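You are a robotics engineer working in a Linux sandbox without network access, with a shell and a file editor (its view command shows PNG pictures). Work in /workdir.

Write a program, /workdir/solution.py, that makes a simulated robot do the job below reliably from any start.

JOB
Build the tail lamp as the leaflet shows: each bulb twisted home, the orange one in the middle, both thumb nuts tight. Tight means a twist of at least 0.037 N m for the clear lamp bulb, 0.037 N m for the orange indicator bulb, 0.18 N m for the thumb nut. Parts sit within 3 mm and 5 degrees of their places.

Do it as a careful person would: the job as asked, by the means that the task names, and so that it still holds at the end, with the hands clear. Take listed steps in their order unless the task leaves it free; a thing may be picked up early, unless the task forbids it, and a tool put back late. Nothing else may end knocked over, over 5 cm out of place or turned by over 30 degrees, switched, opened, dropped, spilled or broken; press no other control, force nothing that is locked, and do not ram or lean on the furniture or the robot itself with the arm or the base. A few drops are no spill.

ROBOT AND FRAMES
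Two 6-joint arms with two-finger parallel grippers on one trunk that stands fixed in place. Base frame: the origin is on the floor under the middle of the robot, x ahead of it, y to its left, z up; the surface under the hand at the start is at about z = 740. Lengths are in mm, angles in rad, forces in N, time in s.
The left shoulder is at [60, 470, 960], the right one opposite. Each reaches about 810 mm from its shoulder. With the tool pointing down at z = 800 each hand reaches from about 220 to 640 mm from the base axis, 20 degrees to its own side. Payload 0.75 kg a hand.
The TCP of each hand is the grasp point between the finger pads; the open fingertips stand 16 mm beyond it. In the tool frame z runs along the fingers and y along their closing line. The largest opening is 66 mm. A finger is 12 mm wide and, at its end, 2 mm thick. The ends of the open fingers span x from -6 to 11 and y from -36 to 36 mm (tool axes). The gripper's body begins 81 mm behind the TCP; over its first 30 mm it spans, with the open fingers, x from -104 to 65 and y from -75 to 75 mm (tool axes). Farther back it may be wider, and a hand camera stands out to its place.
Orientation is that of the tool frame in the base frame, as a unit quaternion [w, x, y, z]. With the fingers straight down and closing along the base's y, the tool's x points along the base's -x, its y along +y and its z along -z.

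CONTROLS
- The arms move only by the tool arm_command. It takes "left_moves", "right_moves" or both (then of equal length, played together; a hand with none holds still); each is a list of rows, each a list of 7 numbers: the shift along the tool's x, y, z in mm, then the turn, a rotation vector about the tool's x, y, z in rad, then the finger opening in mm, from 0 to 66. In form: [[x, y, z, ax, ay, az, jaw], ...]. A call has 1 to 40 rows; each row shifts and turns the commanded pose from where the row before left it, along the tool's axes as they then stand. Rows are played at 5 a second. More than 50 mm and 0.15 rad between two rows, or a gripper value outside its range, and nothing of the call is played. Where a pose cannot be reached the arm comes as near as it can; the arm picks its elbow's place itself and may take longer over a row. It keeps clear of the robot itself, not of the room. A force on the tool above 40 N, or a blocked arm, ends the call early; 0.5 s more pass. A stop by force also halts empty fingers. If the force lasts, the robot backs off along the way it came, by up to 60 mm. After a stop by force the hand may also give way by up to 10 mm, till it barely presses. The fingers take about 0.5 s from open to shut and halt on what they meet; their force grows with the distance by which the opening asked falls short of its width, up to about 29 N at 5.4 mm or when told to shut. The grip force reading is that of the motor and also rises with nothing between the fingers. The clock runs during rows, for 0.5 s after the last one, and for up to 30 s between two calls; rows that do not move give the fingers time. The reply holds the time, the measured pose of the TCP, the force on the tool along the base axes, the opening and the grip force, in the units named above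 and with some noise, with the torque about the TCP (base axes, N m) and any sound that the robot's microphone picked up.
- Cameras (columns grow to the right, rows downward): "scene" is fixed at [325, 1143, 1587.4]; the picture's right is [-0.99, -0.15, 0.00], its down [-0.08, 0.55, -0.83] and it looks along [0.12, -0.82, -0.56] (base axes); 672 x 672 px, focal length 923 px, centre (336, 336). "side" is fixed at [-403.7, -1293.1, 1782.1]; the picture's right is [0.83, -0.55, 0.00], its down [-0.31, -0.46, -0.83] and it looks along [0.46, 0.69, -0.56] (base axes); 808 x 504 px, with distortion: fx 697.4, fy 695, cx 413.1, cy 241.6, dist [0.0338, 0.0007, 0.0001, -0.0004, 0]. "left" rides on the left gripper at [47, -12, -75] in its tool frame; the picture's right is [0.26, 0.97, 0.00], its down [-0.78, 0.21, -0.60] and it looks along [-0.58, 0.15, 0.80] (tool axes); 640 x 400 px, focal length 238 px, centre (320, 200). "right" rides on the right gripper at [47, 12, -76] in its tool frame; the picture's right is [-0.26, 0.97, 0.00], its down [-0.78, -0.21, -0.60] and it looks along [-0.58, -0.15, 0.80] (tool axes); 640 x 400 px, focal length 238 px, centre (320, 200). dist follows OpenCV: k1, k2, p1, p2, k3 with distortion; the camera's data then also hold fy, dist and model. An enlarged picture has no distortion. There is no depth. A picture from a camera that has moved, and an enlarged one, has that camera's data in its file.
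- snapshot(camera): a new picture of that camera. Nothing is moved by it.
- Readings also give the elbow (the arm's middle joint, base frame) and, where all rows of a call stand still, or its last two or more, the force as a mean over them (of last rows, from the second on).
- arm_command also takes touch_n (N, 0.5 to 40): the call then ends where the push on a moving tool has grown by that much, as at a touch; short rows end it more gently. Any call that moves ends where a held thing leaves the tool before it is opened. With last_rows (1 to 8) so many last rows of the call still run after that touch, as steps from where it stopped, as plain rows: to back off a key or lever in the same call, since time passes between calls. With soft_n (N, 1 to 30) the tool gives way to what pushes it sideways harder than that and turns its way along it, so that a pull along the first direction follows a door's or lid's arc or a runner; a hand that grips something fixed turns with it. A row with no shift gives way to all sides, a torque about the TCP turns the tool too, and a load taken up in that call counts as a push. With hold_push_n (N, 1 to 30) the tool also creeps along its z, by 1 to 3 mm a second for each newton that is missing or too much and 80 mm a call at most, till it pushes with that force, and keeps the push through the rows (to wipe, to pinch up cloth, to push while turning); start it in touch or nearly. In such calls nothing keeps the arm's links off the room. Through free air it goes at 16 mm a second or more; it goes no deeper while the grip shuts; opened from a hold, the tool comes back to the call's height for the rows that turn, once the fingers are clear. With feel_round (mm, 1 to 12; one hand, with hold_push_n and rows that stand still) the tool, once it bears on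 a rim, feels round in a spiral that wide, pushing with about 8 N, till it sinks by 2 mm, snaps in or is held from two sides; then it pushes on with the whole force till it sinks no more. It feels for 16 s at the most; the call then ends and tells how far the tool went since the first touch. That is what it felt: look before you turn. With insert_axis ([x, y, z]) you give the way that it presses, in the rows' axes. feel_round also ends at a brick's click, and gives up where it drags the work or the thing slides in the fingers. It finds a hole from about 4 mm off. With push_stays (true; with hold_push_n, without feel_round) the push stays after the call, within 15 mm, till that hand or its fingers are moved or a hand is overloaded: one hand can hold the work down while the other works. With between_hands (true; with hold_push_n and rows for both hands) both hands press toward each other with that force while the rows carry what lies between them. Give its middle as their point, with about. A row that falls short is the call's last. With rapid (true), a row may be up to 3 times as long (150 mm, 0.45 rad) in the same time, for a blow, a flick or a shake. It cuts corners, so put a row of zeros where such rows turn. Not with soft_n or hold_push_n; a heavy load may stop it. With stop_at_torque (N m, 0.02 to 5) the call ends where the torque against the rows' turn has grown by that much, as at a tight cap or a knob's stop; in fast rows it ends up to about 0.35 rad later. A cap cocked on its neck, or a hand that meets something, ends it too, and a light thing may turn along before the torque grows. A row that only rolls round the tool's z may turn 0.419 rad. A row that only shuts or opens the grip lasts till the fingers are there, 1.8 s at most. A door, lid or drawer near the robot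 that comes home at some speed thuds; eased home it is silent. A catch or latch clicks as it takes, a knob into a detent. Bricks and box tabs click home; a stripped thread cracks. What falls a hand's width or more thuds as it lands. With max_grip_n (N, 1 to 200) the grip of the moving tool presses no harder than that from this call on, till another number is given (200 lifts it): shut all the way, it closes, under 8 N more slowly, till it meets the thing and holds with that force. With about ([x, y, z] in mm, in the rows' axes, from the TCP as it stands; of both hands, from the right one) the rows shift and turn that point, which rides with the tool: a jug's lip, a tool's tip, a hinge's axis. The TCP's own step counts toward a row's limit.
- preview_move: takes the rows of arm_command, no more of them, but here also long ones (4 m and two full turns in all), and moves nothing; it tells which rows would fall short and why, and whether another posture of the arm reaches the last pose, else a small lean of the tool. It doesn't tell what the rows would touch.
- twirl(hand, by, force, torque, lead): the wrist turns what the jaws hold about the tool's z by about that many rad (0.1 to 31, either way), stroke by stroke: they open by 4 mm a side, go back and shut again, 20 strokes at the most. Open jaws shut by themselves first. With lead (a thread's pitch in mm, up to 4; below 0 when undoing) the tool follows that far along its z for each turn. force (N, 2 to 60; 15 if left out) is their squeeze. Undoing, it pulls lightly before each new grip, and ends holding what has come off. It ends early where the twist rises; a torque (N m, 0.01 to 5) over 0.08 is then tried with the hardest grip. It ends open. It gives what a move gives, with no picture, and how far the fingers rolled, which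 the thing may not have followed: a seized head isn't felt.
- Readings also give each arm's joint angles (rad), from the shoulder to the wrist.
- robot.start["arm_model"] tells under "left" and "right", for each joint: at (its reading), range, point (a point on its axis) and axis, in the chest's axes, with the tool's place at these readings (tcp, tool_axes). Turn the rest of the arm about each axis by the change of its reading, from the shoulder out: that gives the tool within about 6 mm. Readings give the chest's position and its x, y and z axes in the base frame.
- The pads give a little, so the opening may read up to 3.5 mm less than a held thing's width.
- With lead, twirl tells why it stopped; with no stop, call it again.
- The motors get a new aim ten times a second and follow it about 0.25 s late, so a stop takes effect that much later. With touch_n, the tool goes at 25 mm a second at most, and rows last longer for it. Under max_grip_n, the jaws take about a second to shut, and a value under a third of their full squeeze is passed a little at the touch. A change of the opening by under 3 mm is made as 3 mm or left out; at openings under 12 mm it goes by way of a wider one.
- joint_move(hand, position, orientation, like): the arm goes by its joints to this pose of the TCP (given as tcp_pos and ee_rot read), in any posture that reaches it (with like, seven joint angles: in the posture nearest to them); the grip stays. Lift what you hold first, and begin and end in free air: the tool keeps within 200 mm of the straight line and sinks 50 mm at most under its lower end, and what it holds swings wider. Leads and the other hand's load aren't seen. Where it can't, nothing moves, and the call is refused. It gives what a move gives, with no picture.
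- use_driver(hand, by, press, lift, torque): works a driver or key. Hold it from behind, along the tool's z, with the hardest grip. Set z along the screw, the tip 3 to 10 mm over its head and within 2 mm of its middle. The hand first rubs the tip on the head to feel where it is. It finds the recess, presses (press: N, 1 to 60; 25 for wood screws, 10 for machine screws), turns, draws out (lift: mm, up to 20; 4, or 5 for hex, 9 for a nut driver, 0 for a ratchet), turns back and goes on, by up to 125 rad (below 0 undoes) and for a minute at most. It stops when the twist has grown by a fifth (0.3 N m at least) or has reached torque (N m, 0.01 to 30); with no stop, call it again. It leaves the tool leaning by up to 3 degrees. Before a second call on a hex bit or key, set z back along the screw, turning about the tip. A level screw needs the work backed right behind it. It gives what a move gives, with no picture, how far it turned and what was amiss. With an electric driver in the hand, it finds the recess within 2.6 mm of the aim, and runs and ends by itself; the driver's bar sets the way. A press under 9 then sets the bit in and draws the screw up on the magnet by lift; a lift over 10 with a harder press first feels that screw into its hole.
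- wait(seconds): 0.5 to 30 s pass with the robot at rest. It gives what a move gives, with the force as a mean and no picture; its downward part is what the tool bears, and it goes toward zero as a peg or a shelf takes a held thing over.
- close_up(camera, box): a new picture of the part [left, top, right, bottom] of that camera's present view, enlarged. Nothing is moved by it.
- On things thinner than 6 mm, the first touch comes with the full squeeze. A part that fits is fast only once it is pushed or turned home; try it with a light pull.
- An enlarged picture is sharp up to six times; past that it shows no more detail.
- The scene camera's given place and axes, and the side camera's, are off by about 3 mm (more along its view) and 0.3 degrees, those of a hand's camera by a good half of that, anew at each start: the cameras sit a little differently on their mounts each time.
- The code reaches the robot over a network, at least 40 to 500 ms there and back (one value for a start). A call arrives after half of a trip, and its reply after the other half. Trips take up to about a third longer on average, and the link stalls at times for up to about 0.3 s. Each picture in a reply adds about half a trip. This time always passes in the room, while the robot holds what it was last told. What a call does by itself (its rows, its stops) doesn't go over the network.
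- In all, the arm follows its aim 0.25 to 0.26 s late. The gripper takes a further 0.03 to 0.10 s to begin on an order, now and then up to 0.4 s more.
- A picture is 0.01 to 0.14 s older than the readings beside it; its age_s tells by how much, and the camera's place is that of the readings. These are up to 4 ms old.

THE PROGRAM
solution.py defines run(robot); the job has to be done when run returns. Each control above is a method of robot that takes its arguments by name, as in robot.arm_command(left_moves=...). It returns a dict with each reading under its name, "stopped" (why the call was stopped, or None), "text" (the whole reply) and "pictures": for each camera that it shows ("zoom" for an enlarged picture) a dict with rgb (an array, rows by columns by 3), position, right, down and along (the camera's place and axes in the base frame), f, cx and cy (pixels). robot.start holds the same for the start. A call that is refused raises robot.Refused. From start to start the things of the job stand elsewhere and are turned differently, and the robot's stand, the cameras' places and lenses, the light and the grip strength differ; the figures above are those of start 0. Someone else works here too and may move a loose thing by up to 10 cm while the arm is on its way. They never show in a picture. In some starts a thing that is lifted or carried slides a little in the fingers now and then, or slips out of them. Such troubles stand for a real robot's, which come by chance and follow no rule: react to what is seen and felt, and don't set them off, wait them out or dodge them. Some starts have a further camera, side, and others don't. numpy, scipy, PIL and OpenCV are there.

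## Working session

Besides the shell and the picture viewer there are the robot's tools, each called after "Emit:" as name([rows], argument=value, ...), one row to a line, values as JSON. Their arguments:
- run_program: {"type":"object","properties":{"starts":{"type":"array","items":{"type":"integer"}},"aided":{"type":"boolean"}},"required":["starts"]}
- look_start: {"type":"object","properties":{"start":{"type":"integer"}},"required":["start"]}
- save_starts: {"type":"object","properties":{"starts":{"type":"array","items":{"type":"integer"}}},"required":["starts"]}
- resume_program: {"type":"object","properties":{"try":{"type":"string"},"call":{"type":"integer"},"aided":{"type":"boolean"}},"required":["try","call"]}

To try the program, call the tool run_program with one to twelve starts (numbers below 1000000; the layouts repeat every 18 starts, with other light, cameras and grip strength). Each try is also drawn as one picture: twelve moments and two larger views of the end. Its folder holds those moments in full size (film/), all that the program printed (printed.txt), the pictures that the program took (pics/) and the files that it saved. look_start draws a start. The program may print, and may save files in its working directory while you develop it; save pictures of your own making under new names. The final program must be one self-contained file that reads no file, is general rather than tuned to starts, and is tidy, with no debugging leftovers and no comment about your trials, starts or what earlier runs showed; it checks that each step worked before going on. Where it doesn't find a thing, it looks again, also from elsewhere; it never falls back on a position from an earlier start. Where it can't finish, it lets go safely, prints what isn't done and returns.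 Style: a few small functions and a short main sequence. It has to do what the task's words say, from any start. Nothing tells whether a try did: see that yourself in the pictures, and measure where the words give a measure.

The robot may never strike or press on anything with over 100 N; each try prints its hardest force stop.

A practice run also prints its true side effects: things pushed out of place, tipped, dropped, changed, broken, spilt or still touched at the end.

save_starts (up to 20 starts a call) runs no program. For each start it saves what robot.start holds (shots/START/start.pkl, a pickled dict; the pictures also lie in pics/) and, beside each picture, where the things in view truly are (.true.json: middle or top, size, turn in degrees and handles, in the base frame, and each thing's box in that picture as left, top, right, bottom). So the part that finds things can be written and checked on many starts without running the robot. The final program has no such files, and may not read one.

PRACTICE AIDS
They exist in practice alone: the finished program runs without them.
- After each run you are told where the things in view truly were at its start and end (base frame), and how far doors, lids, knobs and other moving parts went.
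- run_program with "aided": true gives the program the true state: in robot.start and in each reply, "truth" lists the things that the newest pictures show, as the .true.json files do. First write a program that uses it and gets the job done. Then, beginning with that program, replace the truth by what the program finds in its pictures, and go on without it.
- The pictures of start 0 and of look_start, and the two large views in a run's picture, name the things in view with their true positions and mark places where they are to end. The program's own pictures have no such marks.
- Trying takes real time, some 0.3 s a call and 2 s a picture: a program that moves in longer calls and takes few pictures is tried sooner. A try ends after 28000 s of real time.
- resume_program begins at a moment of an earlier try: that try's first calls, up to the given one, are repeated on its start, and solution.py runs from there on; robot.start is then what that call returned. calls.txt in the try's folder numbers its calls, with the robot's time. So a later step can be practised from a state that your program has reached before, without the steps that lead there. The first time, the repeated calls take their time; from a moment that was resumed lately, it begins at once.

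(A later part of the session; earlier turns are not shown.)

```bash
cd /workdir; cat src/f_cal.py src/g_find.py src/i_main.py; cat dev/mk.sh dev/h1.py tmp/lg.sh
```

```text
# ---------------------------------------------------------------- calibration

def adjust(arm, sightings, housing, slack):
    """Sets the arm's errors so that its sightings of the housing agree.

    Gives the housing's pose, which may move by slack, and how badly each sighting fits.
    """
    prior = np.diag(np.r_[DOUBT, slack, slack, slack / 200] ** -2.0)
    state = np.r_[arm.errors, 0, 0, 0]
    for tolerance in (1e4, 300, 30, 10, 10):
        arm.errors, placed = state[:-3], housing @ twist([*state[-3:-1], 0, 0, 0, state[-1]])
        A, b, misfits = prior.copy(), -prior @ state, []
        for joints, seen, information in sightings:
            tcp, links = chain(arm.shoulder, joints, arm.errors)
            found = tcp @ arm.eye @ seen
            by_mount = [untwist(inverse(seen) @ twist(e) @ seen) * 1e4 for e in np.eye(6) * 1e-4]
            J = np.c_[link_twists(links, found), np.transpose(by_mount), -np.eye(6)[:, [0, 1, 5]]]
            miss = untwist(inverse(found) @ placed)
            W = np.linalg.inv(np.linalg.inv(information + 1e-6 * np.eye(6)) + np.diag([.15] * 3 + [.001] * 3) ** 2)
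            misfits.append(miss @ W @ miss)
            W = W / (1 + misfits[-1] / tolerance)
            A, b = A + J.T @ W @ J, b + J.T @ W @ miss
        state = state + np.linalg.solve(A, b)
    return placed, np.array(misfits)


def varied_viewpoints(bench, arm, target, count):
    """Views of a point, well above the parts, with joint angles as unlike each other as can be."""
    poses = viewpoints(arm, target, (190, 230, 280, 330), (0, 15, 30, 42, 52))
    joints, bulk = arm.joints(poses), spread(poses, arm.bulk())
    strain = np.maximum(arm.strain(poses), arm.strain(shift(0, 0, 35) @ poses))
    fit = ((strain < 3) & (np.abs(joints[:, 3]) < 1.3) & (poses[:, 2, 2] < -0.7)
           & (bulk[..., 2].min(1) > TABLE + 90) & (Heights([], 30).headroom(poses, arm.bulk()) > 30)
           & (np.max(bulk[..., 0] - (bulk[..., 2] - TABLE) / 2, axis=1) < max(target[0], 520)))
    poses, joints = poses[fit], joints[fit] * [2, 1, 1, 1, 1.5, 0.5]
    chosen = [bench.chance.integers(1 + 4 * bench.variety)]
    while len(chosen) < count:
        chosen.append(np.linalg.norm(joints[:, None] - joints[chosen], axis=2).min(1).argmax())
    return poses[chosen]


def calibrate(bench, arm, slack):
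    """Finds how the arm differs from its readings, by looking at the housing from many sides."""
    placed, sightings, views, misfits = bench.housing.pose, [], [], np.empty(0)
    stations = varied_viewpoints(bench, arm, apply(placed, Z * DECK), 22)
    for T in sorted(stations[:12], key=lambda T: arm.joints(T)[5]) + list(stations[12:]):
        travel(bench, take_turn(bench, arm), T, 70)
        view = arm.look()
        fit = track(HOUSINGS, [view], placed, LOOSE)
        joints = nominal_joints(arm.shoulder, arm.reading)
        if fit.quality > 0.8 and fit.support > 60:
            views.append(view)
            sightings.append((joints, inverse(view.camera) @ fit.pose, fit.information))
            placed, misfits = adjust(arm, sightings, bench.housing.pose, slack)
        if np.sum(misfits < 25) >= 12:
            break
    if np.sum(misfits < 25) < 8:
        raise Trouble(f"the {arm.side} hand's views of the housing do not agree")
    for view, (joints, *_) in zip(views, sightings):
        view.camera = chain(arm.shoulder, joints, arm.errors)[0] @ arm.eye
    bench.housing.pose = placed
    return views


# ---------------------------------------------------------------- finding things

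WORK_LOW, WORK_HIGH = np.array([180, -620]), np.array([730, 620])


def overviews(bench):
    """Views of the middle of the bench: from the fixed cameras, then from the hands."""
    for camera in ("scene", "side"):
        if whole := bench.robot.start["pictures"].get(camera):
            picture = enlarged(bench.robot, camera, View(whole, stated_camera(whole)), (400, 0, TABLE), 1.3)
            yield View(picture, stated_camera(picture))
    for arm, x, y in itertools.product(bench.arms, (330, 480), (0, 200)):
        yield look_at(bench, arm, [(x, y * arm.outward, TABLE)], 300)


def find_housing(bench):
    for view in overviews(bench):
        _, fit = candidates(HOUSINGS, [view], (120, -450), (720, 450), 5, LOOSE, 8)[0]
        if fit.quality > 0.8 and fit.support > 150:
            return flat(*fit.pose[:2, 3], yaw_of(fit.pose))
    raise Trouble("the housing is nowhere to be seen")


def heading_of(housing, views):
    """The direction from the housing's white plug to its other end."""
    def whiteness(end):
        spots = apply(housing, [[160 * end, y, 16] for y in (-6, 0, 6)])
        return np.median(np.concatenate([view.colours(spots) for view in views]).min(1))
    return housing[:3, 0] * min((-1, 1), key=whiteness)


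def sweep(bench, rows):
    """Views of the whole bench, from the nearer the more rows of them there are."""
    xs, ys = np.linspace(250, 640, rows), np.linspace(100, 480, rows - 1)
    return [look_at(bench, arm, [(x, y * arm.outward, TABLE)], 1040 / rows)
            for arm in bench.arms[::-1] for k, y in enumerate(ys) for x in xs[::(-1) ** k]]


def vacant(bench, kind, T):
    """Tells whether such a part could lie on the table there, for all that is known of the others."""
    within = np.all((WORK_LOW < T[:2, 3]) & (T[:2, 3] < WORK_HIGH))
    return within and (kind is bench.housing.kind or bench.heights(4).at(T[:3, 3]) < TABLE + 1)


def identify(bench, part, T):
    """Looks closely at a place, and notes the pose of any missing part of this kind that shows from two sides."""
    kind, arm = part.kind, bench.nearest_arm(T[:3, 3])
    distance, zoom, span = 145 + kind.radius / 2, np.clip(80 / kind.radius, 1, 1.6), 1.5 * kind.radius + 35
    view = look_at(bench, arm, apply(T, kind.points) * (1, 1, 0) + Z * (TABLE + kind.level), distance, zoom)
    for score, fit in candidates(kind, [view], T[:2, 3] - span, T[:2, 3] + span, 3):
        colour = colour_of(view, np.r_[fit.pose[:2, 3], TABLE + kind.level])
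        wanted = [other for other in bench.missing() if other.kind is kind and other.colour in (None, colour)]
        as_usual = tilt_of(fit.pose) < tilt_of(kind.rests[0]) + 0.2
        if wanted and as_usual and score > kind.sure and vacant(bench, kind, fit.pose):
            second = look_at(bench, arm, apply(fit.pose, kind.points), distance, zoom, [view])
            if Fit(kind.shape, [second], fit.pose, reach=2).quality > CONVINCING - max(fit.quality - 0.72, 0):
                wanted[0].pose = fit.pose


def side_views(bench, arm, points, distance, zoom, count):
    """Whole and enlarged views of some points from several sides."""
    whole, close = [], []
    for _ in range(count):
        whole.append(look_at(bench, arm, points, distance, unlike=whole))
        close.append(arm.look(points.mean(0), zoom))
    return whole, close


def room_for(bench, part, T):
    """Places near the pose T where the middle of a part can be: over its home, or clear of the other parts."""
    (x, y, _), home = apply(T, part.kind.middle), apply(bench.housing.pose @ part.home, part.kind.middle)
    places = np.mgrid[x - 80:x + 80:2.5, y - 80:y + 80:2.5, TABLE + 4:TABLE + 90:2.5].reshape(3, -1).T
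    solid = [other for other in bench.known() if (other.kind, part.kind) != (BULBS, LENSES)]
    clear = (places[:, 2] > Heights(solid, 0).at(places) - 2) & (places[:, 0] < bench.back + 30)
    return np.r_[places[clear], home + np.outer(np.arange(0, 35, 2.5), Z)]


def can_rest(bench, kind, T, places):
    """Tells whether a part at the pose T has its middle at one of the places and lies on something."""
    return (np.linalg.norm(places - apply(T, kind.middle), axis=1).min() < 5
            and bench.heights(10).headroom(T, kind.points) < 6 and kind.shape.lowest(T) > TABLE - 5)


def identify_fallen(bench, part, T):
    """Looks round a place for a part that may lie any way up, and notes its pose if fresh views bear it out."""
    def views_of(T, distance, count):
        points = np.minimum(apply(T, kind.points), (np.inf, np.inf, TABLE + 50))
        return side_views(bench, bench.nearest_arm(T[:3, 3]), points, distance + kind.radius / 4, kind.zoom, count)[1]

    kind, places = part.kind, room_for(bench, part, T)
    sketches = [Sketch(view, places, bench.known()) for view in views_of(T, 210, 3)]
    fits = tumbled_fits(kind, sketches, places, [T, bench.housing.pose @ part.home], bench.chance)
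    fits = [fit for fit in fits if fit.quality > 0.38 and can_rest(bench, kind, fit.pose, places)]
    if fits:
        found = max(fits, key=lambda fit: fit.support * fit.quality).pose
        views = masked(views_of(found, 180, 2), bench.known(), apply(found, kind.points))
        fit = Fit(kind.shape, views, found, NEAR, 2)
        colours = [colour_of(view, apply(found, kind.middle)) for view in views]
        if fit.quality > CONVINCING and part.colour in (None, *colours):
            part.pose = shift(0, 0, max(TABLE - kind.shape.lowest(fit.pose), 0)) @ fit.pose


def masked(views, parts, above=np.zeros((1, 3))):
    """Masks some parts in the views, as far as they stand higher than some points."""
    for view, part in itertools.product(views, parts):
        for box in (apply(part.pose, box) for box in part.kind.boxes):
            if box[:, 2].max() > above[:, 2].max() + 5:
                view.hide(box, 1)
    return views


def search(bench, views, fallen=False):
    """Looks closely wherever the views seem to show a missing part."""
    for part in bench.missing():
        if part.pose is None:
            views = masked(views, bench.known())
            for score, fit in candidates(part.kind, views, WORK_LOW - 40, WORK_HIGH + 40, 30, fallen=fallen)[:8]:
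                if score > part.kind.sure / 7 and part.pose is None and vacant(bench, part.kind, fit.pose):
                    (identify_fallen if fallen else identify)(bench, part, fit.pose)


def locate(bench, part):
    """Looks for a part where it was last seen, then round that place, then all over the bench."""
    last, part.pose = part.pose, None
    fallen = part.kind.tumble.any() and bench.variety > (0 if part.lifted else 1)
    try:
        for x, y in [(0, 0), *circle(100, sides=6)]:
            if last is not None and part.pose is None:
                (identify_fallen if fallen else identify)(bench, part, shift(x, y, 0) @ last)
        if part.pose is None:
            search(bench, sweep(bench, 5), fallen)
        if part.pose is None:
            raise Trouble(f"the {part.name} is nowhere to be seen")
    finally:
        part.pose = last if part.pose is None else part.pose


def survey(bench):
    """Calibrates the arms and finds every part."""
    for part in bench.parts:
        part.pose = None
    withdraw(bench)
    bench.housing.pose = find_housing(bench)
    views = calibrate(bench, bench.arms[0], 10) + calibrate(bench, bench.arms[1], 0.01)
    bench.heading = heading_of(bench.housing.pose, views)
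    bench.move_lamp(bench.housing.pose)
    search(bench, views + sweep(bench, 4))
    for part in bench.parts:
        if part.pose is None and part.home is not None:
            locate(bench, part)
    ahead = np.concatenate([apply(part.pose, part.kind.points)[:, 0] for part in bench.known()])
    bench.site, bench.front, bench.back = bench.housing.pose, ahead.min(), max(ahead.max(), bench.back)
    for a, b in itertools.combinations(bench.parts, 2):
        if a.name == b.name and (a.pose - b.pose)[:3, 3] @ bench.heading > 0:
            a.pose, b.pose = b.pose, a.pose


# ---------------------------------------------------------------- the job

def let_go(bench):
    """Frees both hands; what they carry is put down on the bench."""
    for arm in bench.arms:
        if arm.load:
            spots = free_spots(bench, arm.load, arm.load.kind.rests)
            put_down(bench, arm, np.r_[spots, shift(0, 0, 10) @ spots])
        elif arm.jaw == 0:
            release(arm)


def title(step, part=None):
    return step.__name__.replace("_", " ") + (f" the {part.name}" if part else "")


def attempt(bench, step, *part):
    """Does a step; after trouble it frees the hands, finds the lamp anew and tries again. Tells whether it is done."""
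    for again in range(10):
        bench.variety = min(again, 3)
        try:
            let_go(bench)
            if part and again:
                locate_lamp(bench)
            if part:
                keep_in_place(bench)
            step(bench, *part)
            return True
        except (Trouble, bench.robot.Refused) as trouble:
            print(f"{title(step, *part)}: {trouble}")
    return False


def leaflet(bench):
    """The steps of the job in their order, each with the part that it is about."""
    return [(survey,),
            *((step, bulb) for bulb in bench.all(BULBS) for step in (mount, tighten)),
            *((mount, part) for part in bench.all(LENSES) + bench.all(BEZELS)),
            *((step, nut) for nut in bench.all(NUTS) for step in (mount, tighten))]


def run(robot):
    bench = Bench(robot)
    steps = leaflet(bench)
    while steps and attempt(bench, *steps[0]):
        steps.pop(0)
    attempt(bench, withdraw)
    for step in steps:
        print(f"Not done: {title(*step)}")
#!/bin/bash
cd /workdir; cat src/*.py > dev/lib.py; cp dev/lib.py solution.py
for f in "$@"; do
 if [[ $f == *.pkl ]]; then echo "STATE='$(base64 -w0 $f)'" >> solution.py; else cat $f >> solution.py; fi
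done
python3 -m py_compile solution.py

# ---- dev tracing
import pickle, time, builtins, sys, base64, traceback
LOG=open('log.txt','a'); G=globals(); B=[None]; NOW=[0]; TRUTH={}
def log(*a): builtins.print(f'{NOW[0]:6.0f}',*a,file=LOG,flush=True)
def print(*a): log('!!',*a); builtins.print(f'{NOW[0]:.0f}',*a)
np.set_printoptions(precision=1,suppress=True,linewidth=200)
def dv(A,B): return untwist(inverse(A)@B)*[1,1,1,57.3,57.3,57.3]
def wrap(owner,name):
    def deco(f):
        old=G[name] if owner is None else getattr(owner,name)
        def new(*a,**k): return f(old,*a,**k)
        new.__name__=name
        G.__setitem__(name,new) if owner is None else setattr(owner,name,new)
    return deco
@wrap(View,'__init__')
def _(old,self,picture,camera): old(self,picture,camera); self.raw={k:picture[k] for k in('rgb','f','cx','cy')}
@wrap(Fit,'__init__')
def _(old,self,shape,views,guess,*a,**k): old(self,shape,views,guess,*a,**k); self.shape,self.views,self.guess,self.opts=shape,views,guess,(a,k); FITS[:]=[self]
NP=[0]; SH=dict(HOUSING=HOUSING,BEZEL=BEZEL,BLOCK=BLOCK,NUT=NUT,STUD=STUD,LAMP=LAMP,LENS=LENS,BULB=BULB)
def keep(tag,fit,extra={}):
    NP[0]+=1; sh=[k for k,v in G.items() if v is fit.shape][0]
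    pickle.dump(dict(**extra,shape=sh,pose=fit.pose,guess=fit.guess,opts=fit.opts,q=fit.quality,truth=TRUTH.get('t'),views=[({**v.raw,'rgb':cv2.imencode('.png',v.raw['rgb'])[1]},v.camera,np.packbits(v.free>0)) for v in fit.views]),open(f'f{NP[0]:03d}_{tag}_{sh}.pk','wb'))
    return f'#{NP[0]}'
def near(name,T):
    ts=[t for t in TRUTH.get('t') or [] if all(w in t['name'] for w in name.split())]
    t=min(ts,key=lambda t:np.linalg.norm(t['centre']-T[:3,3]),default=None)
    return '' if t is None else f"true {np.array(t['centre'])} y{t['yaw']:.0f} t{t['tilt']}"
class Spy:
    def __init__(s,r): s.r,s.start,s.Refused,s.n=r,r.start,r.Refused,0
    def __getattr__(s,name):
        def call(**k):
            r=getattr(s.r,name)(**k); s.n+=1; NOW[0]=r.get('time_s',NOW[0])
            if r.get('truth') and r.get('pictures'): TRUTH['t']=r['truth']
            x=' '.join(l for l in r['text'].split('\n') if any(w in l.lower() for w in('sound','heard','thud','crack','click','out of reach')))
            if x or r.get('stopped'): log('  ~~',r.get('stopped'),x[:260].replace('out of reach, approached as far as the arm can','OOR'))
            return r
        return call
@wrap(None,'seen')
def _(old,part,fit,*a):
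    who=sys._getframe(2).f_code.co_name
    log(f'  {who} {part.name} q{fit.quality:.2f} n{fit.support:.0f} at',fit.pose[:3,3],'d',dv(fit.guess if part.pose is None or fit.shape is STUD else part.pose,fit.pose),near(part.name,fit.pose),keep(who,fit)); return old(part,fit,*a)
FITS=[]
@wrap(None,'at_home')
def _(old,bench,part,proud):
    r=old(bench,part,proud); H=bench.housing.pose@shift(0,0,proud)@part.home
    if gap(H,part.pose)<20: log(f'  home {r}',(part.pose-H)[:3,3],f't{tilt_of(part.pose)/DEG:.0f}')
    return r
LASTFIT=[None]
@wrap(None,'tumbled_fits')
def _(old,*a): r=old(*a); LASTFIT[0]=max(r,key=lambda f:f.support*f.quality); return r
@wrap(None,'identify_fallen')
def _(old,bench,part,T):
    extra=dict(T=T,parts=[p.pose for p in bench.parts],k=bench.parts.index(part)); old(bench,part,T); fit=LASTFIT[0]; LASTFIT[0]=None; c=FITS[0]
    log(f'  fallen {part.name} {part.pose is not None} q{fit.quality:.2f} n{fit.support:.0f} at',apply(fit.pose,part.kind.middle),f't{tilt_of(fit.pose)/DEG:.0f}',near(part.name,fit.pose),keep('fallen',fit,extra))
    if len(c.views)==2: log(f'    confirm q{c.quality:.2f} n{c.support:.0f} at',apply(c.pose,part.kind.middle),f't{tilt_of(c.pose)/DEG:.0f}',keep('confirm',c))
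@wrap(None,'best_fit')
def _(old,shape,*a):
    fit=old(shape,*a)
    if shape is STUD: log(f'  stud q{fit.quality:.2f} n{fit.support:.0f} d',dv(a[1][0],fit.pose)[:2],keep('stud',fit))
    return fit
@wrap(None,'pull_clear')
def _(old,*a): log('  pull_clear'); old(*a)
@wrap(None,'track')
def _(old,kind,views,T,*a):
    fit=old(kind,views,T,*a)
    if not a: log(f'  track q{fit.quality:.2f} n{fit.support:.0f} d',dv(T,fit.pose),near('housing',fit.pose),keep('track',fit))
    return fit
@wrap(None,'candidates')
def _(old,kind,views,*a,**k):
    r=old(kind,views,*a,**k)
    if len(views)==1: log('  cand',[n for n,v in G.items() if v is kind][0],r[0][1].pose[:2,3],' '.join(f'{s:.2f}/{f.quality:.2f}' for s,f in r[:3]),keep('cand',r[0][1]))
    return r
@wrap(None,'plan')
def _(old,bench,part,seats):
    r=old(bench,part,seats)
    if r is None: return log('  plan None')
    arm,side,hold,spot=r; log('  plan',arm.side,'q',arm.joints(part.pose@side@hold),'lean',np.degrees(np.arccos(-(part.pose@hold)[2,2]-1e-9)).round(),None if spot is None else np.r_[spot[:2,3],tilt_of(spot)/DEG]); return r
@wrap(None,'settle')
def _(old,arm,T,*a):
    n=arm.robot.n
    try: return old(arm,T,*a)
    finally:
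        if a[:2]!=(2,9) and arm.robot.n>n or arm.robot.n>n+6: log(f'    settle {arm.side} {arm.robot.n-n}x',arm.miss(T)*[1,1,1,57,57,57],'Fz',arm.push)
@wrap(None,'lower')
def _(old,arm,T): n=arm.robot.n; r=old(arm,T); log(f'  lower {arm.robot.n-n}x',arm.miss(T)*[1,1,1,57,57,57],'Fz',arm.push,'q',arm.joints(T)); return r
@wrap(None,'shove')
def _(old,arm,T,w): n=arm.robot.n; old(arm,T,w); m=arm.miss(T); log(f'  shove {arm.robot.n-n}x',w@m[:3],m[2:]*[1,57,57,57],'Fz',arm.push)
@wrap(None,'set_jaw')
def _(old,arm,jaw,**k):
    old(arm,jaw,**k)
    if jaw==0 and not ROLL: log('  grip',arm.side,arm.width,arm.reply[arm.side+'_grip_force'])
ROLL=[]
@wrap(None,'roll')
def _(old,arm,a): r=old(arm,a); ROLL.append(f'{r*100:.0f}'+(f'(w{arm.width} g{arm.reply[arm.side+"_grip_force"]})' if ROLL[-1:]==['|'] else '')); return r
@wrap(None,'stroke')
def _(old,arm,*a):
    start=arm.tcp; ROLL.append('|')
    try: return old(arm,*a)
    finally: log('   stroke',' '.join(ROLL),arm.miss(start)[:3]); ROLL.clear()
@wrap(None,'plan_twist')
def _(old,bench,arm,part): r=old(bench,arm,part); log('  range',arm.side,arm.joints(r[1]),round(r[2],1),'lean',np.degrees(np.arccos(-r[1][2,2]-1e-9)).round()); return r
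@wrap(None,'calibrate')
def _(old,bench,arm,s): r=old(bench,arm,s); log('  cal',arm.side,len(r),arm.errors[JOINT_LINKS]/DEG); return r
def dump(bench,k):
    d=dict(k=k,arms=[{n:v for n,v in a.__dict__.items() if n not in('robot','reply','load')} for a in bench.arms],parts=[(p.pose,p.seated,p.turned) for p in bench.parts],b={n:getattr(bench,n) for n in('front','back','heading','site')},lamp=bench.housing.kind is LAMPS,pics={k:{**p,'rgb':p['rgb'].shape} for k,p in bench.robot.start['pictures'].items()},model=bench.robot.start['arm_model'])
    bench.robot.wait(seconds=.5); pickle.dump(d,open(f'step{k}.pkl','wb'))
@wrap(Bench,'__init__')
def _(old,bench,robot):
    robot=Spy(robot); B[0]=bench
    if 'STATE' not in G: return old(bench,robot)
    d=pickle.loads(base64.b64decode(STATE)); robot.start['arm_model']=d['model']; robot.start['pictures']={k:{**p,'rgb':np.zeros(p['rgb'],np.uint8)} for k,p in d['pics'].items()}
    old(bench,robot); bench.__dict__.update(d['b']); G['FIRST']=d['k']
    for a,x in zip(bench.arms,d['arms']): a.__dict__.update(x)
    for p,x in zip(bench.parts,d['parts']): p.pose,p.seated,p.turned=(*x,40*(x[1] and p is bench.parts[3] and d['k']>12))[:3]
    bench.site=d['b'].get('site',bench.housing.pose)
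    if d['lamp']: bench.housing.kind=LAMPS
@wrap(None,'attempt')
def _(old,bench,step,*part):
    k=(leaflet(bench)+[(step,*part)]).index((step,*part))
    if k<G.get('FIRST',0) or 15>k>G.get('LAST',99): return True
    if k: dump(bench,k)
    import resource; log(f'== {k} {title(step,*part)} (call {bench.robot.n}) {resource.getrusage(0).ru_maxrss>>10}MB')
    try: return old(bench,step,*part)
    except Exception: log(traceback.format_exc()); raise
#!/bin/bash
awk -v a=$2 -v b=$3 '$1>=a && $1<=b' /workdir/runs/${1/_/_start}/log.txt | grep -v -E "${4:-settle|track q0.[89]|grip }" | sed -e 's/  */ /g' -e 's/\[ /[/g' | cut -c1-170
```

```bash
cd /workdir; cat src/h_steps.py
```

```text
# ---------------------------------------------------------------- taking and putting

ON_THE_RIM = [twist([3 * i, 3 * j, 2.4 * (i * i + j * j), 0.08 * j, -0.08 * i, 0])  # how a lens can miss its pocket
              for i in (-1, 0, 1) for j in (-1, 0, 1)]


def seen(part, fit):
    if fit.quality < CONVINCING:
        raise Trouble(f"the {part.name} is not seen where it should be")
    return fit.pose


def refit_load(arm):
    """Sees how the part now sits in the fingers, and tells how far it has swung or slid there."""
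    part, before = arm.load, arm.load.pose
    views = [arm.look(part.pose[:3, 3], part.kind.zoom)]
    guesses = [shift(0, 0, -down) @ arm.tcp @ shift(aside, 0, 0) @ about(PAD[:3, 3], turn(Y * swung)) @ arm.in_hand
               for down in (0, 5, 10, 15) for aside in (0, -6, 6) for swung in (0, -0.2, 0.2)]
    held = best_fit(part.kind.shape, views, guesses[:3], HELD, 4, arm.tcp)
    slid = best_fit(part.kind.shape, views, guesses, SLID, 6, arm.tcp)
    part.pose = seen(part, slid if slid.quality > held.quality + 0.15 else held)
    arm.in_hand = inverse(arm.tcp) @ part.pose
    return np.abs(apply(part.pose - before, part.kind.points)).max()


def bare(bench, views, newest=None):
    """Masks the parts in the lamp and the newest one, so that the views show only the housing."""
    covering = [part for part in bench.parts if part.seated or part is newest]
    return masked(views, [part for part in covering if not (part.kind is BEZELS and bench.housing.kind is LAMPS)])


def follow_lamp(bench, views, newest=None):
    """Notes the lamp's pose if the views show it near where it was, and tells whether they do."""
    fit = track(bench.housing.kind, bare(bench, views, newest), bench.housing.pose)
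    if near := fit.quality > 0.55 and fit.support > 45 and gap(fit.pose, bench.housing.pose) < 20:
        bench.move_lamp(fit.pose)
    return near


def locate_lamp(bench):
    """Finds the housing anew, and with it the parts in it."""
    housing, arm = bench.housing, bench.nearest_arm(bench.housing.pose[:3, 3])
    if not follow_lamp(bench, side_views(bench, arm, apply(housing.pose, housing.kind.points), 230, 1, 2)[0]):
        for part in bench.parts:
            if part.seated:
                part.pose = None
        try:
            locate(bench, housing)
        finally:
            bench.move_lamp(housing.pose)


def grip(arm, part, squeeze):
    set_jaw(arm, 0, max_grip_n=squeeze)
    if not -4 < arm.width - part.kind.width < 8:
        raise Trouble(f"the fingers closed to {arm.width} mm on what should be the {part.name}")


def release(arm, play=12):
    arm.unload()
    set_jaw(arm, min(arm.width + play, OPEN))
    rise(arm, 40)


def pick(bench, arm, part, hold):
    """Looks at a part from just above, grips it, lifts it and sees how it sits in the fingers."""
    kind = part.kind
    take_turn(bench, arm).jaw = opening(kind)
    travel(bench, arm, part.pose @ hold, 12)
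    part.pose = seen(part, Fit(kind.shape, [arm.look(part.pose[:3, 3], kind.zoom)], part.pose))
    closing = (part.pose @ hold)[:3, 1]
    descend(arm, part.pose @ hold, 1.2, Z - closing * closing[2])
    in_hand = inverse(arm.tcp) @ part.pose
    in_hand[1, 3] = inverse(hold)[1, 3]
    grip(arm, part, kind.squeeze)
    arm.take(part, in_hand)
    rise(arm, 30)
    refit_load(arm)


def easiest(bench, arm, poses):
    """Tells at which of some poses the hand can best put its load."""
    cost = Effort(bench, overlap=5)(arm, poses @ inverse(arm.in_hand), arm.width + 5)
    if not np.isfinite(cost).any():
        raise Trouble(f"the {arm.load.name} cannot be put in place as it is held")
    return np.argmin(cost + np.linalg.norm(poses[:, :2, 3] - arm.load.pose[:2, 3], axis=1) / 50 + poses[:, 2, 3])


def put_down(bench, arm, spots):
    """Sets the load down at the easiest of some spots."""
    spots = (spots[:, None] @ arm.load.kind.sides).reshape(-1, 4, 4)
    T = spots[easiest(bench, arm, spots)] @ inverse(arm.in_hand)
    travel(bench, arm, T)
    if lower(arm, T) > 30:
        raise Trouble(f"the {arm.load.name} does not get down to the table")
    release(arm)


def pull_clear(bench, part):
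    """Moves a part that is hemmed in to a free spot, in whatever grip the fingers can get."""
    if not (ways := list(pinches(bench, part))):
        raise Trouble(f"no hand can get at the {part.name}")
    _, arm, T, jaw = min(ways, key=lambda way: way[0])
    as_it_lies = shift(*-part.pose[:2, 3], -part.kind.shape.lowest(part.pose)) @ part.pose
    take_turn(bench, arm).jaw = jaw
    travel(bench, arm, T, 12)
    descend(arm, T)
    set_jaw(arm, 0, max_grip_n=part.kind.squeeze)
    arm.take(part, inverse(arm.tcp) @ part.pose)
    rise(arm, 30)
    put_down(bench, arm, free_spots(bench, part, [as_it_lies]))


def fetch(bench, part, seats):
    """Gets a part into a hand that can take it to one of its seats, changing the grip on the way if need be."""
    for _ in range(6):
        if choice := plan(bench, part, bench.housing.pose @ seats):
            arm, side, hold, spot = choice
            part.pose = part.pose @ side
            pick(bench, arm, part, hold)
            if spot is None:
                return arm
            put_down(bench, arm, spot[None])
        else:
            pull_clear(bench, part)
        locate(bench, part)
    raise Trouble(f"no grip gets the {part.name} to its place")


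def bring(bench, part, seats):
    """Carries a part to just over one of its seats. Gives the arm and the pose of that seat."""
    arm = fetch(bench, part, seats)
    seat = seats[easiest(bench, arm, bench.housing.pose @ seats)]
    travel(bench, arm, bench.housing.pose @ seat @ inverse(arm.in_hand), 16)
    if refit_load(arm) > 12 and part.kind is BEZELS:
        raise Trouble("the bezel has shifted in the fingers, and may have touched the lenses")
    fit = Fit(bench.housing.kind.shape, bare(bench, [arm.look()], part), bench.housing.pose, STILL, 2)
    if fit.count > 80:
        bench.move_lamp(seen(bench.housing, fit))
    return arm, bench.housing.pose @ seat


def at_home(bench, part, proud):
    """Tells whether the part is level at its home, or stands proud of it by so much."""
    home = bench.housing.pose @ shift(0, 0, proud) @ part.home
    above = apply(part.pose - home, part.kind.boxes[0])[:, 2]
    return gap(part.pose, home) < 4.5 and max(above.max(), -above.mean()) < 2.7 + proud / 3


def sits(bench, arm, part, proud=0.0):
    """Looks from two sides whether the part is at its home."""
    kind, part.pose = part.kind, bench.housing.pose @ shift(0, 0, proud) @ part.home
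    whole, close = side_views(bench, arm, apply(part.pose, kind.points), 170 + kind.radius / 3, kind.zoom ** 1.5, 2)
    if not follow_lamp(bench, whole, part):
        locate_lamp(bench)
    home = bench.housing.pose @ shift(0, 0, proud) @ part.home
    guesses = [home, shift(0, 0, 4) @ home, *(home @ T for T in ON_THE_RIM if kind is LENSES)]
    close = masked(close, [other for other in bench.parts if other.seated], apply(home, kind.points))
    part.pose = seen(part, best_fit(kind.shape, close, guesses, NEAR, 3))
    return at_home(bench, part, proud)


# ---------------------------------------------------------------- mounting

OVER_THE_LENSES = shift(0, 0, 64) @ yaws(2)


def insert_bulb(bench, bulb):
    """Stands the bulb in its socket."""
    arm, seat = bring(bench, bulb, shift(0, 0, 1.5) @ bulb.home @ yaws(24))
    descend(arm, shift(0, 0, 17) @ seat @ inverse(arm.in_hand), 0.6)
    if lower(arm, seat @ inverse(arm.in_hand)) > 6:
        raise Trouble(f"the {bulb.name} does not go into its socket")
    release(arm, 14)
    return arm


def seat_lens(bench, lens):
    """Dips one corner of the lens into its pocket, slides it into the pocket's corner and lets the rest sink."""
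    arm, seat = bring(bench, lens, lens.home @ yaws(2))
    x, y = np.copysign(1, -inverse(arm.in_hand)[:2, 2])
    corner = np.array([x, y, 0]) * 31.6
    tipped = about(corner, turn(unit(np.cross(Z, corner)) * 8 * DEG)) @ inverse(arm.in_hand)
    descend(arm, seat @ shift(-2.5 * x, -2.5 * y, 8) @ tipped)
    settle(arm, seat @ shift(-2.5 * x, -2.5 * y, 1) @ tipped, 1, 1)
    shove(arm, seat @ shift(1.6 * x, 1.6 * y, 1) @ tipped, (seat[:3, :2] * (x, y)).T)
    release(arm)
    return arm


def check_lenses(bench, bezel):
    """Takes the bezel off the lamp if it is caught there, and seats again any lens that has been disturbed."""
    if bezel.pose[2, 3] > TABLE + DECK:
        put_down(bench, fetch(bench, bezel, OVER_THE_LENSES), free_spots(bench, bezel, BEZELS.rests))
        locate(bench, bezel)
    for lens in bench.all(LENSES):
        was_seated, lens.seated = lens.seated, False
        if not was_seated:
            mount(bench, lens)
        elif not sits(bench, bench.nearest_arm(bench.housing.pose[:3, 3]), lens):
            raise Trouble(f"the {lens.name} no longer sits in its place")
        lens.seated = True


def lay_bezel(bench, bezel):
    """Sets the bezel over the tops of the lenses, down which it slides."""
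    bench.housing.kind = HOUSINGS
    check_lenses(bench, bezel)
    arm, seat = bring(bench, bezel, OVER_THE_LENSES)
    descend(arm, seat @ inverse(arm.in_hand), 0.8)
    lower(arm, shift(0, 0, -7.5) @ seat @ inverse(arm.in_hand))
    release(arm, 4.5)
    bench.housing.kind = LAMPS
    return arm


def sight_stud(bench, arm, seat):
    """Holds the nut aside, out of the camera's line to the stud under its seat, and tells where that stud is."""
    hover, stud = seat @ inverse(arm.in_hand), flat(*seat[:2, 3], 0)
    aside, to_camera = -unit(hover[:2, 0]), (hover @ arm.eye - seat)[:3, 3]
    travel(bench, arm, shift(*aside * max(20, 42 + 40 * to_camera[:2] @ aside / to_camera[2]), 40) @ hover)
    view = arm.look(apply(stud, Z * STUD_TOP), 2.5)
    view.hide(apply(arm.load.pose, NUT.solids[0]))
    fit = best_fit(STUD, [view], [stud, *(shift(x, y, 0) @ stud for x, y in circle(3, sides=6))], LEVEL, 2)
    if fit.quality < CONVINCING:
        raise Trouble("the stud is not seen where it should be")
    return fit.pose[:2, 3]


def start_nut(bench, nut):
    """Sets the nut on its stud."""
    arm, seat = bring(bench, nut, shift(0, 0, 7.5) @ nut.home @ yaws(24))
    seat[:2, 3] = sight_stud(bench, arm, seat)
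    descend(arm, shift(0, 0, 11) @ seat @ inverse(arm.in_hand), 0.6)
    if lower(arm, seat @ inverse(arm.in_hand)) > 6:
        raise Trouble("the nut does not go on to its stud")
    release(arm, 10)
    return arm


# How each kind of part is put in, and how far above its home it then stands until it is twisted.
MOUNTING = {BULBS: (insert_bulb, 1), LENSES: (seat_lens, 0), BEZELS: (lay_bezel, 0), NUTS: (start_nut, 7.5)}


def mount(bench, part):
    """Puts a part in its place, unless a second look shows that it is there already."""
    put, proud = MOUNTING[part.kind]
    locate(bench, part)
    if not (at_home(bench, part, proud) or sits(bench, put(bench, part), part, proud)):
        raise Trouble(f"the {part.name} does not sit in its place")
    part.seated = True


# ---------------------------------------------------------------- holding the housing and twisting

KNOB_LEVEL, KNOB_JAW = 44.0, 38.0


def own(bench, arm, kind):
    """The part of a kind that belongs at the arm's own end of the lamp."""
    return max(bench.all(kind), key=lambda part: (bench.housing.pose @ part.home)[1, 3] * arm.outward)


def handle(bench, arm):
    """Where an arm holds the lamp: at its nut's stud or, so as not to loosen that nut, by the lens beside it."""
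    return own(bench, arm, LENSES if own(bench, arm, NUTS).turned else NUTS)


def handholds(bench, arm):
    """Tool poses for holding the lamp, first those that lean out of the other hand's way."""
    part = handle(bench, arm)
    along, effort = part.home[0, 3], Effort(bench, part if part.seated else None)
    poses = bench.housing.pose @ shift(along, 0, KNOB_LEVEL) @ grips(yaws(part.kind.folds // 2))
    outward = -poses[:, :3, 2] @ bench.housing.pose[:3, 0] * np.sign(along)
    cost = effort(arm, poses, opening(part.kind)) - 8 * np.minimum(outward, 0.55)
    return poses[cost.argsort()[:np.isfinite(cost).sum()]]


def steady(bench, arm, T):
    """Takes hold of the lamp with the tool at the pose T."""
    take_turn(bench, arm).jaw = opening(handle(bench, arm).kind)
    travel(bench, arm, T, 12)
    descend(arm, T)
    set_jaw(arm, 0, max_grip_n=15)
    if arm.width < 4:
        raise Trouble("the fingers missed the lamp")


def to_handy(arm, T):
    """The level shift that takes the pose T toward the hand's easy reach and far enough from the robot's stand."""
    away = T[:2, 3] - arm.shoulder[:2]
    return (max(STAND_FRONT + 84 - T[0, 3], 0), 0) - unit(away) * np.clip(np.linalg.norm(away) - 578, 0, 38)


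def handy_site(bench):
    """The housing's site, with each end moved as far as its hand needs."""
    homes = sorted(((own(bench, arm, NUTS).home, arm) for arm in bench.arms), key=lambda pair: pair[0][0, 3])
    ends = np.array([(bench.site @ home)[:2, 3] + to_handy(arm, bench.site @ home) for home, arm in homes])
    return flat(*ends.mean(0), np.arctan2(*(ends[1] - ends[0])[::-1]))


def keep_in_place(bench):
    """Slides the housing to its site if an end has crept off, or lies where its hand can hardly work.

    Where someone has put the housing somewhere else, that is its new site.
    """
    def astray(arm):
        now, wanted = (T @ own(bench, arm, NUTS).home for T in (bench.housing.pose, site))
        harder = np.linalg.norm(to_handy(arm, now)) - np.linalg.norm(to_handy(arm, wanted))
        return max(gap(now, wanted) / 28, harder / 12)

    if gap(bench.housing.pose, handy_site(bench)) > 48:
        bench.site = bench.housing.pose
    site = handy_site(bench)
    for arm in sorted(bench.arms, key=astray, reverse=True):
        if max(map(astray, bench.arms)) > 1 and len(holds := handholds(bench, arm)):
            steady(bench, arm, holds[0])
            T = site @ inverse(bench.housing.pose) @ arm.tcp
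            glide(arm, T)
            settle(arm, T, 3, 3)
            release(arm)
            bench.move_lamp(bench.housing.pose @ twist(untwist(inverse(bench.housing.pose) @ site) / 2))
            locate_lamp(bench)


def stroke_range(bench, arm, part, obstacle):
    """Where the hand begins a stroke round a part, and how far it can roll from there, if it has the room.

    A hand that has to lean to reach the part rolls only while it closes nearly along its lean.
    """
    effort, rolls = Effort(bench, part), np.arange(-2.7, 2.71, 0.1)
    knob = flat(*part.pose[:2, 3], 0, KNOB_LEVEL)
    for lean in np.arange(0, 25, 1.5) * DEG:
        T = knob @ turn(unit(np.cross(Z, arm.shoulder - knob[:3, 3])) * lean) @ DOWN @ shift(0, 0, -PAD[2, 3])
        poses = np.array([T @ turn(Z * roll) for roll in rolls - arm.joints(T)[5]])
        clearance = np.linalg.norm(spread(poses, GRIPPER_BODY)[:, :, None] - obstacle, axis=-1).min((1, 2))
        usable = (np.isfinite(effort(arm, poses, KNOB_JAW)) & (arm.strain(poses) < 4.5) & (clearance > 40)
                  & (lean * (1 - np.abs(np.sin(rolls))) < 1.6 * DEG))
        runs = np.flatnonzero(np.diff(np.r_[0, usable, 0])).reshape(-1, 2)
        first, end = max(runs, key=np.ptp, default=(0, 0))
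        if end - first > 6:
            return poses[first], rolls[end - 1] - rolls[first]
    return None, -np.inf


def plan_twist(bench, arm, part):
    """A grip for the other hand on the housing, and the start and length of a stroke that it leaves room for."""
    other = bench.other(arm)
    holds, bulk = handholds(bench, other)[:14], other.bulk(15)
    if not len(holds):
        raise Trouble(f"the {other.side} hand cannot hold the lamp")
    starts, lengths = zip(*(stroke_range(bench, arm, part, apply(hold, bulk)) for hold in holds))
    best = np.argmax(np.minimum(lengths, 2.2) - 0.1 * np.arange(len(holds)))
    if starts[best] is None:
        raise Trouble(f"no hand can twist the {part.name}")
    return holds[best], starts[best], lengths[best]


def roll(arm, angle):
    """Turns the hand about its own axis, and tells the torque that holds it back."""
    drive(arm, [arm.aim @ turn(Z * angle * share) for share in (0.5, 1)], rest=3)
    return arm.torque


def stroke(arm, part, pull, angles, enough):
    """Grips a part, presses it down, turns it and rolls back open. Tells the greatest torque on the way."""
    grip(arm, part, 200 if part.kind is NUTS else 25)
    glide(arm, shift(*pull, -1.5) @ arm.tcp)
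    before, peak = part.turned, 0.0
    for angle in angles:
        if peak < enough:
            part.turned += angle
            peak = max(peak, roll(arm, angle))
    set_jaw(arm, KNOB_JAW)
    relax(arm)
    roll(arm, before - part.turned)
    return peak


def centred(arm, part, T, rises=(0,)):
    """The tool pose T, shifted as far as the part is now seen from where it was."""
    view, before = arm.look(part.pose[:3, 3], 2), part.pose
    guesses = [flat(*before[:2, 3], 0, before[2, 3] + rise - TABLE) for rise in rises]
    fit = best_fit(part.kind.shape, [view], guesses, UPRIGHT)
    if fit.quality < CONVINCING + 0.1:
        guesses += [shift(x, y, 0) @ T for T in guesses for x, y in circle(5, sides=8)]
        fit = best_fit(part.kind.shape, [view], guesses, UPRIGHT)
    part.pose = seen(part, fit)
    return shift(*(part.pose - before)[:2, 3], 0) @ T


def screw(arm, part, start, length):
    """Turns a part until it has withstood the twist under two grips.

    The long strokes also draw the housing back to where it was. Near home the strokes are short, with the
    part in the middle of the pads, as slipping fingers creep off.
    """
    idle = np.median([roll(arm, 0.125) for _ in range(5)])
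    roll(arm, -0.625)
    free_run, firm, enough = (37.0, 0.2, 0.35) if part.kind is NUTS else (1.1, 0.18, 0.23)
    limit, anchor, stuck = max(free_run, part.turned) + 9, part.pose[:2, 3], []
    while sum(stuck[-3:]) < 2:
        if part.turned > limit:
            raise Trouble(f"the {part.name} turns without getting tight")
        start, left = centred(arm, part, start), free_run - part.turned
        if left > 0.3:
            settle(arm, start, 1, 2)
            peak = stroke(arm, part, np.clip(anchor - part.pose[:2, 3], -2, 2), [min(left, length)], idle + enough)
        else:
            settle(arm, start @ shift(-2.5, 0, 0), 1, 2)
            peak = stroke(arm, part, (0, 0), [0.125] * 4, idle + enough)
        stuck.append(peak > idle + firm)


def tighten(bench, part):
    """One hand twists a bulb or a nut home while the other steadies the housing."""
    arm = bench.nearest_arm(apply(bench.housing.pose, 20 * part.home[0, 3] * X))
    part.pose = bench.housing.pose @ part.home
    hold, start, length = plan_twist(bench, arm, part)
    steady(bench, bench.other(arm), hold)
    arm.jaw = KNOB_JAW
    travel(bench, arm, start @ turn(Z * length / 2), 12)
    start = centred(arm, part, start, (0, 4, 8))
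    descend(arm, start, 2)
    screw(arm, part, start, length)
    rise(arm, 40)
    release(bench.other(arm))
    if not sits(bench, arm, part):
        raise Trouble(f"the {part.name} is not all the way home")
```

```bash
cd /workdir; ls runs | tail -14; for r in runs/058_*; do echo "== $r"; cat $r/printed.txt | cut -c1-200; grep -c OOR $r/log.txt; tail -1 $r/log.txt; done
```

```text
056_start850626
057_start850626
058_start180777
058_start360664
058_start461805
058_start564668
058_start625932
058_start652440
058_start655903
058_start700127
058_start739107
058_start757813
058_start850626
058_start902807
== runs/058_start180777
0
  2781 == 15 withdraw (call 1437) 230MB
== runs/058_start360664
0
  2425 == 15 withdraw (call 1228) 229MB
== runs/058_start461805
1086 mount the red lens: the red lens slipped out of the fingers
1350 mount the red lens: the red lens does not sit in its place
1512 mount the orange lens: the orange lens slipped out of the fingers
1841 mount the nut: the nut slipped out of the fingers
0
  2890 == 15 withdraw (call 1532) 226MB
== runs/058_start564668
1464 mount the clear lens: the clear lens is not seen where it should be
2036 mount the clear lens: the clear lens is not seen where it should be
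1
  3177 == 15 withdraw (call 1495) 228MB
== runs/058_start625932
890 mount the clear bulb: stopped in row 3 (right hand): the force on the tool passed its limit at 42 N (the readings are from after the stop); the commanded pose is now the measured one
939 mount the clear bulb: the right hand stays 4 mm off its aim
1019 mount the clear bulb: the right hand stays 4 mm off its aim
0
  2760 == 15 withdraw (call 1521) 224MB
== runs/058_start652440
1109 mount the red lens: the red lens slipped out of the fingers
0
  2289 == 15 withdraw (call 1250) 226MB
== runs/058_start655903
1398 mount the orange lens: the orange lens slipped out of the fingers
1719 mount the bezel: the bezel does not sit in its place
0
  2760 == 15 withdraw (call 1317) 227MB
== runs/058_start700127
0
  2643 == 15 withdraw (call 1397) 224MB
== runs/058_start739107
0
  2640 == 15 withdraw (call 1316) 227MB
== runs/058_start757813
1077 mount the clear bulb: the clear bulb does not go into its socket
1712 mount the nut: the fingers closed to 0.0 mm on what should be the nut
2240 mount the nut: the stud is not seen where it should be
0
  2810 == 15 withdraw (call 1384) 229MB
== runs/058_start850626
0
  2513 == 15 withdraw (call 1422) 223MB
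== runs/058_start902807
0
  2265 == 15 withdraw (call 1229) 226MB
```

```bash
cd /workdir; tmp/lg.sh 058_625932 780 1200 'track q0.[89]|grip '
```

```text
 782 settle right 11x [-0.5 0.2 0.3 -0.1 0.2 -0.1] Fz -4.8
 792 stroke 14 12 12 13 15 -12 | 11(w25.0 g22.8) -13 [-1.7 0.3 -3.2]
 792 centred orange bulb q0.61 n61 at [510. -2.8 781. ] d [2.6 0.4 -0. -0. 0. 0.7] #37
 797 settle right 4x [-0.5 0.4 1.4 0.4 -0. 0.1] Fz 2.0
 810 stroke | 15(w25.0 g23.3) 16 12 18 -8 [0.9 3.3 11.6]
 810 centred orange bulb q0.59 n50 at [510.3 -1.4 780.8] d [0.3 1.4 -0.2 0. -0. -0.3] #38
 816 settle right 5x [0.6 -0. -1. 0.1 -0.4 0. ] Fz -2.6
 829 stroke | 15(w24.9 g22.5) 11 19 33 -9 [-1.6 0. 0.7]
 829 centred orange bulb q0.61 n60 at [512.5 0.6 780.9] d [2.2 2.1 0.1 0. -0. -0.1] #39
 839 settle right 8x [0.4 -0.1 1.8 -0.2 -0.2 0. ] Fz -2.1
 848 stroke | 25(w24.9 g22.2) 47 -12 [-1.4 -2.4 -6.8]
 868 sits orange bulb q0.58 n110 at [510.5 1. 780.2] d [0.2 0.1 0.1 1.3 -1.2 0. ] #41
 868 home True [0.1 -0.2 0.1] t2
 869 == 5 mount the clear bulb (call 448) 224MB
 874 cand BULBS [384.1 -408.6] 0.34/0.61 0.14/0.37 0.07/0.24 #42
 878 plan right q [0.4 0.6 2.3 -1.8 0.3 2.1] lean 27.0 None
 883 pick clear bulb q0.82 n89 at [383.9 -408. 753.3] d [-0.2 -0.6 0.2 -5.4 1.1 1. ] #43
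 890 ~~ stopped in row 3 (right hand): the force on the tool passed its limit at 42 N (the readings are from after the stop); the commanded pose is now the measured one 
 890 settle right 2x [5.2 -0.7 -1.4 0.2 -0.7 -0.7] Fz 7.2
 890 !! mount the clear bulb: stopped in row 3 (right hand): the force on the tool passed its limit at 42 N (the readings are from after the stop); the commanded pose is 
 923 cand BULBS [384.3 -408.3] 0.39/0.70 0.13/0.39 0.12/0.38 #45
 928 plan right q [0.4 0.6 2.3 -1.8 0.3 2.1] lean 27.0 None
 933 pick clear bulb q0.81 n88 at [383.8 -408.3 753.3] d [-0. 0. 0.5 -4.6 1. 0.8] #46
 939 settle right 2x [3.1 -2.6 -0.6 -0.3 -0.3 -0.5] Fz 27.6
 939 !! mount the clear bulb: the right hand stays 4 mm off its aim
 1003 fallen clear bulb True q0.60 n210 at [389.7 -408.9 751.1] t77 #48
 1003 confirm q0.63 n150 at [389.3 -408.7 751.1] t77 #49
 1003 plan right q [0.5 0.6 2.2 -1.4 0.5 1.7] lean 24.0 None
 1011 pick clear bulb q0.71 n77 at [382.9 -407.8 754.9] d [-0.1 -0.7 0.9 -3.1 1.3 0.8] #50
 1019 settle right 3x [0.8 -3.7 -2.3 -0.4 0.2 -0.5] Fz 28.2
 1019 !! mount the clear bulb: the right hand stays 4 mm off its aim
 1077 fallen clear bulb True q0.58 n203 at [402.5 -445.5 748.8] t82 #52
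 1077 confirm q0.58 n137 at [402.5 -445.5 748.9] t83 #53
 1077 plan right q [-0.2 0.6 2.2 1.5 0.4 0.8] lean 31.0 None
 1082 pick clear bulb q0.72 n83 at [398.3 -448.4 753.3] d [-0.1 -0.4 -0.4 3.1 0.3 -0.4] #54
 1088 settle right 2x [-0.1 -0.3 -0. -0. -0.3 -0.2] Fz 3.8
 1092 refit_load clear bulb q0.80 n68 at [399.7 -445.2 782.2] d [2.2 -2.9 -0.5 2.6 -4.2 1.5] #55
 1106 refit_load clear bulb q0.70 n60 at [513.5 -70.5 810.1] d [1.4 -0.9 0.8 -0.1 0.3 -0.1] #56
 1106 bring housing q0.89 n122 at [510.2 0.8 740.4] d [0. -0.1 0.1 -0. -0. -0.1] #57
 1130 settle right 11x [-0.1 -0.2 0.2 -0. 0.3 -0.2] Fz 0.8
 1139 lower 7x [0.6 -1.9 -0.4 0.3 0.2 -0. ] Fz 4.5 q [0.5 1.1 1.2 1.2 0.7 -2. ]
 1154 sits clear bulb q0.76 n148 at [512.6 -67.2 781.4] d [0.2 0.4 0. 0.6 -0.1 0.5] #59
 1154 home True [-0. -0.1 -0. ] t0
 1156 == 6 tighten the clear bulb (call 587) 224MB
 1156 range right [0.7 1.4 0.4 -0. 1.4 -2.5] 5.0 lean 2.0
 1176 settle left 5x [-0.1 0.1 -0.1 0.1 -0.2 0.1] Fz -0.1
 1186 centred clear bulb q0.64 n59 at [513.4 -66.5 780.4] d [-0.5 0.8 0.1 0.1 -0.2 89.2] #60
 1194 settle right 1x [0.7 0.6 0.7 0.5 -0.2 -0.2] Fz -0.9
```

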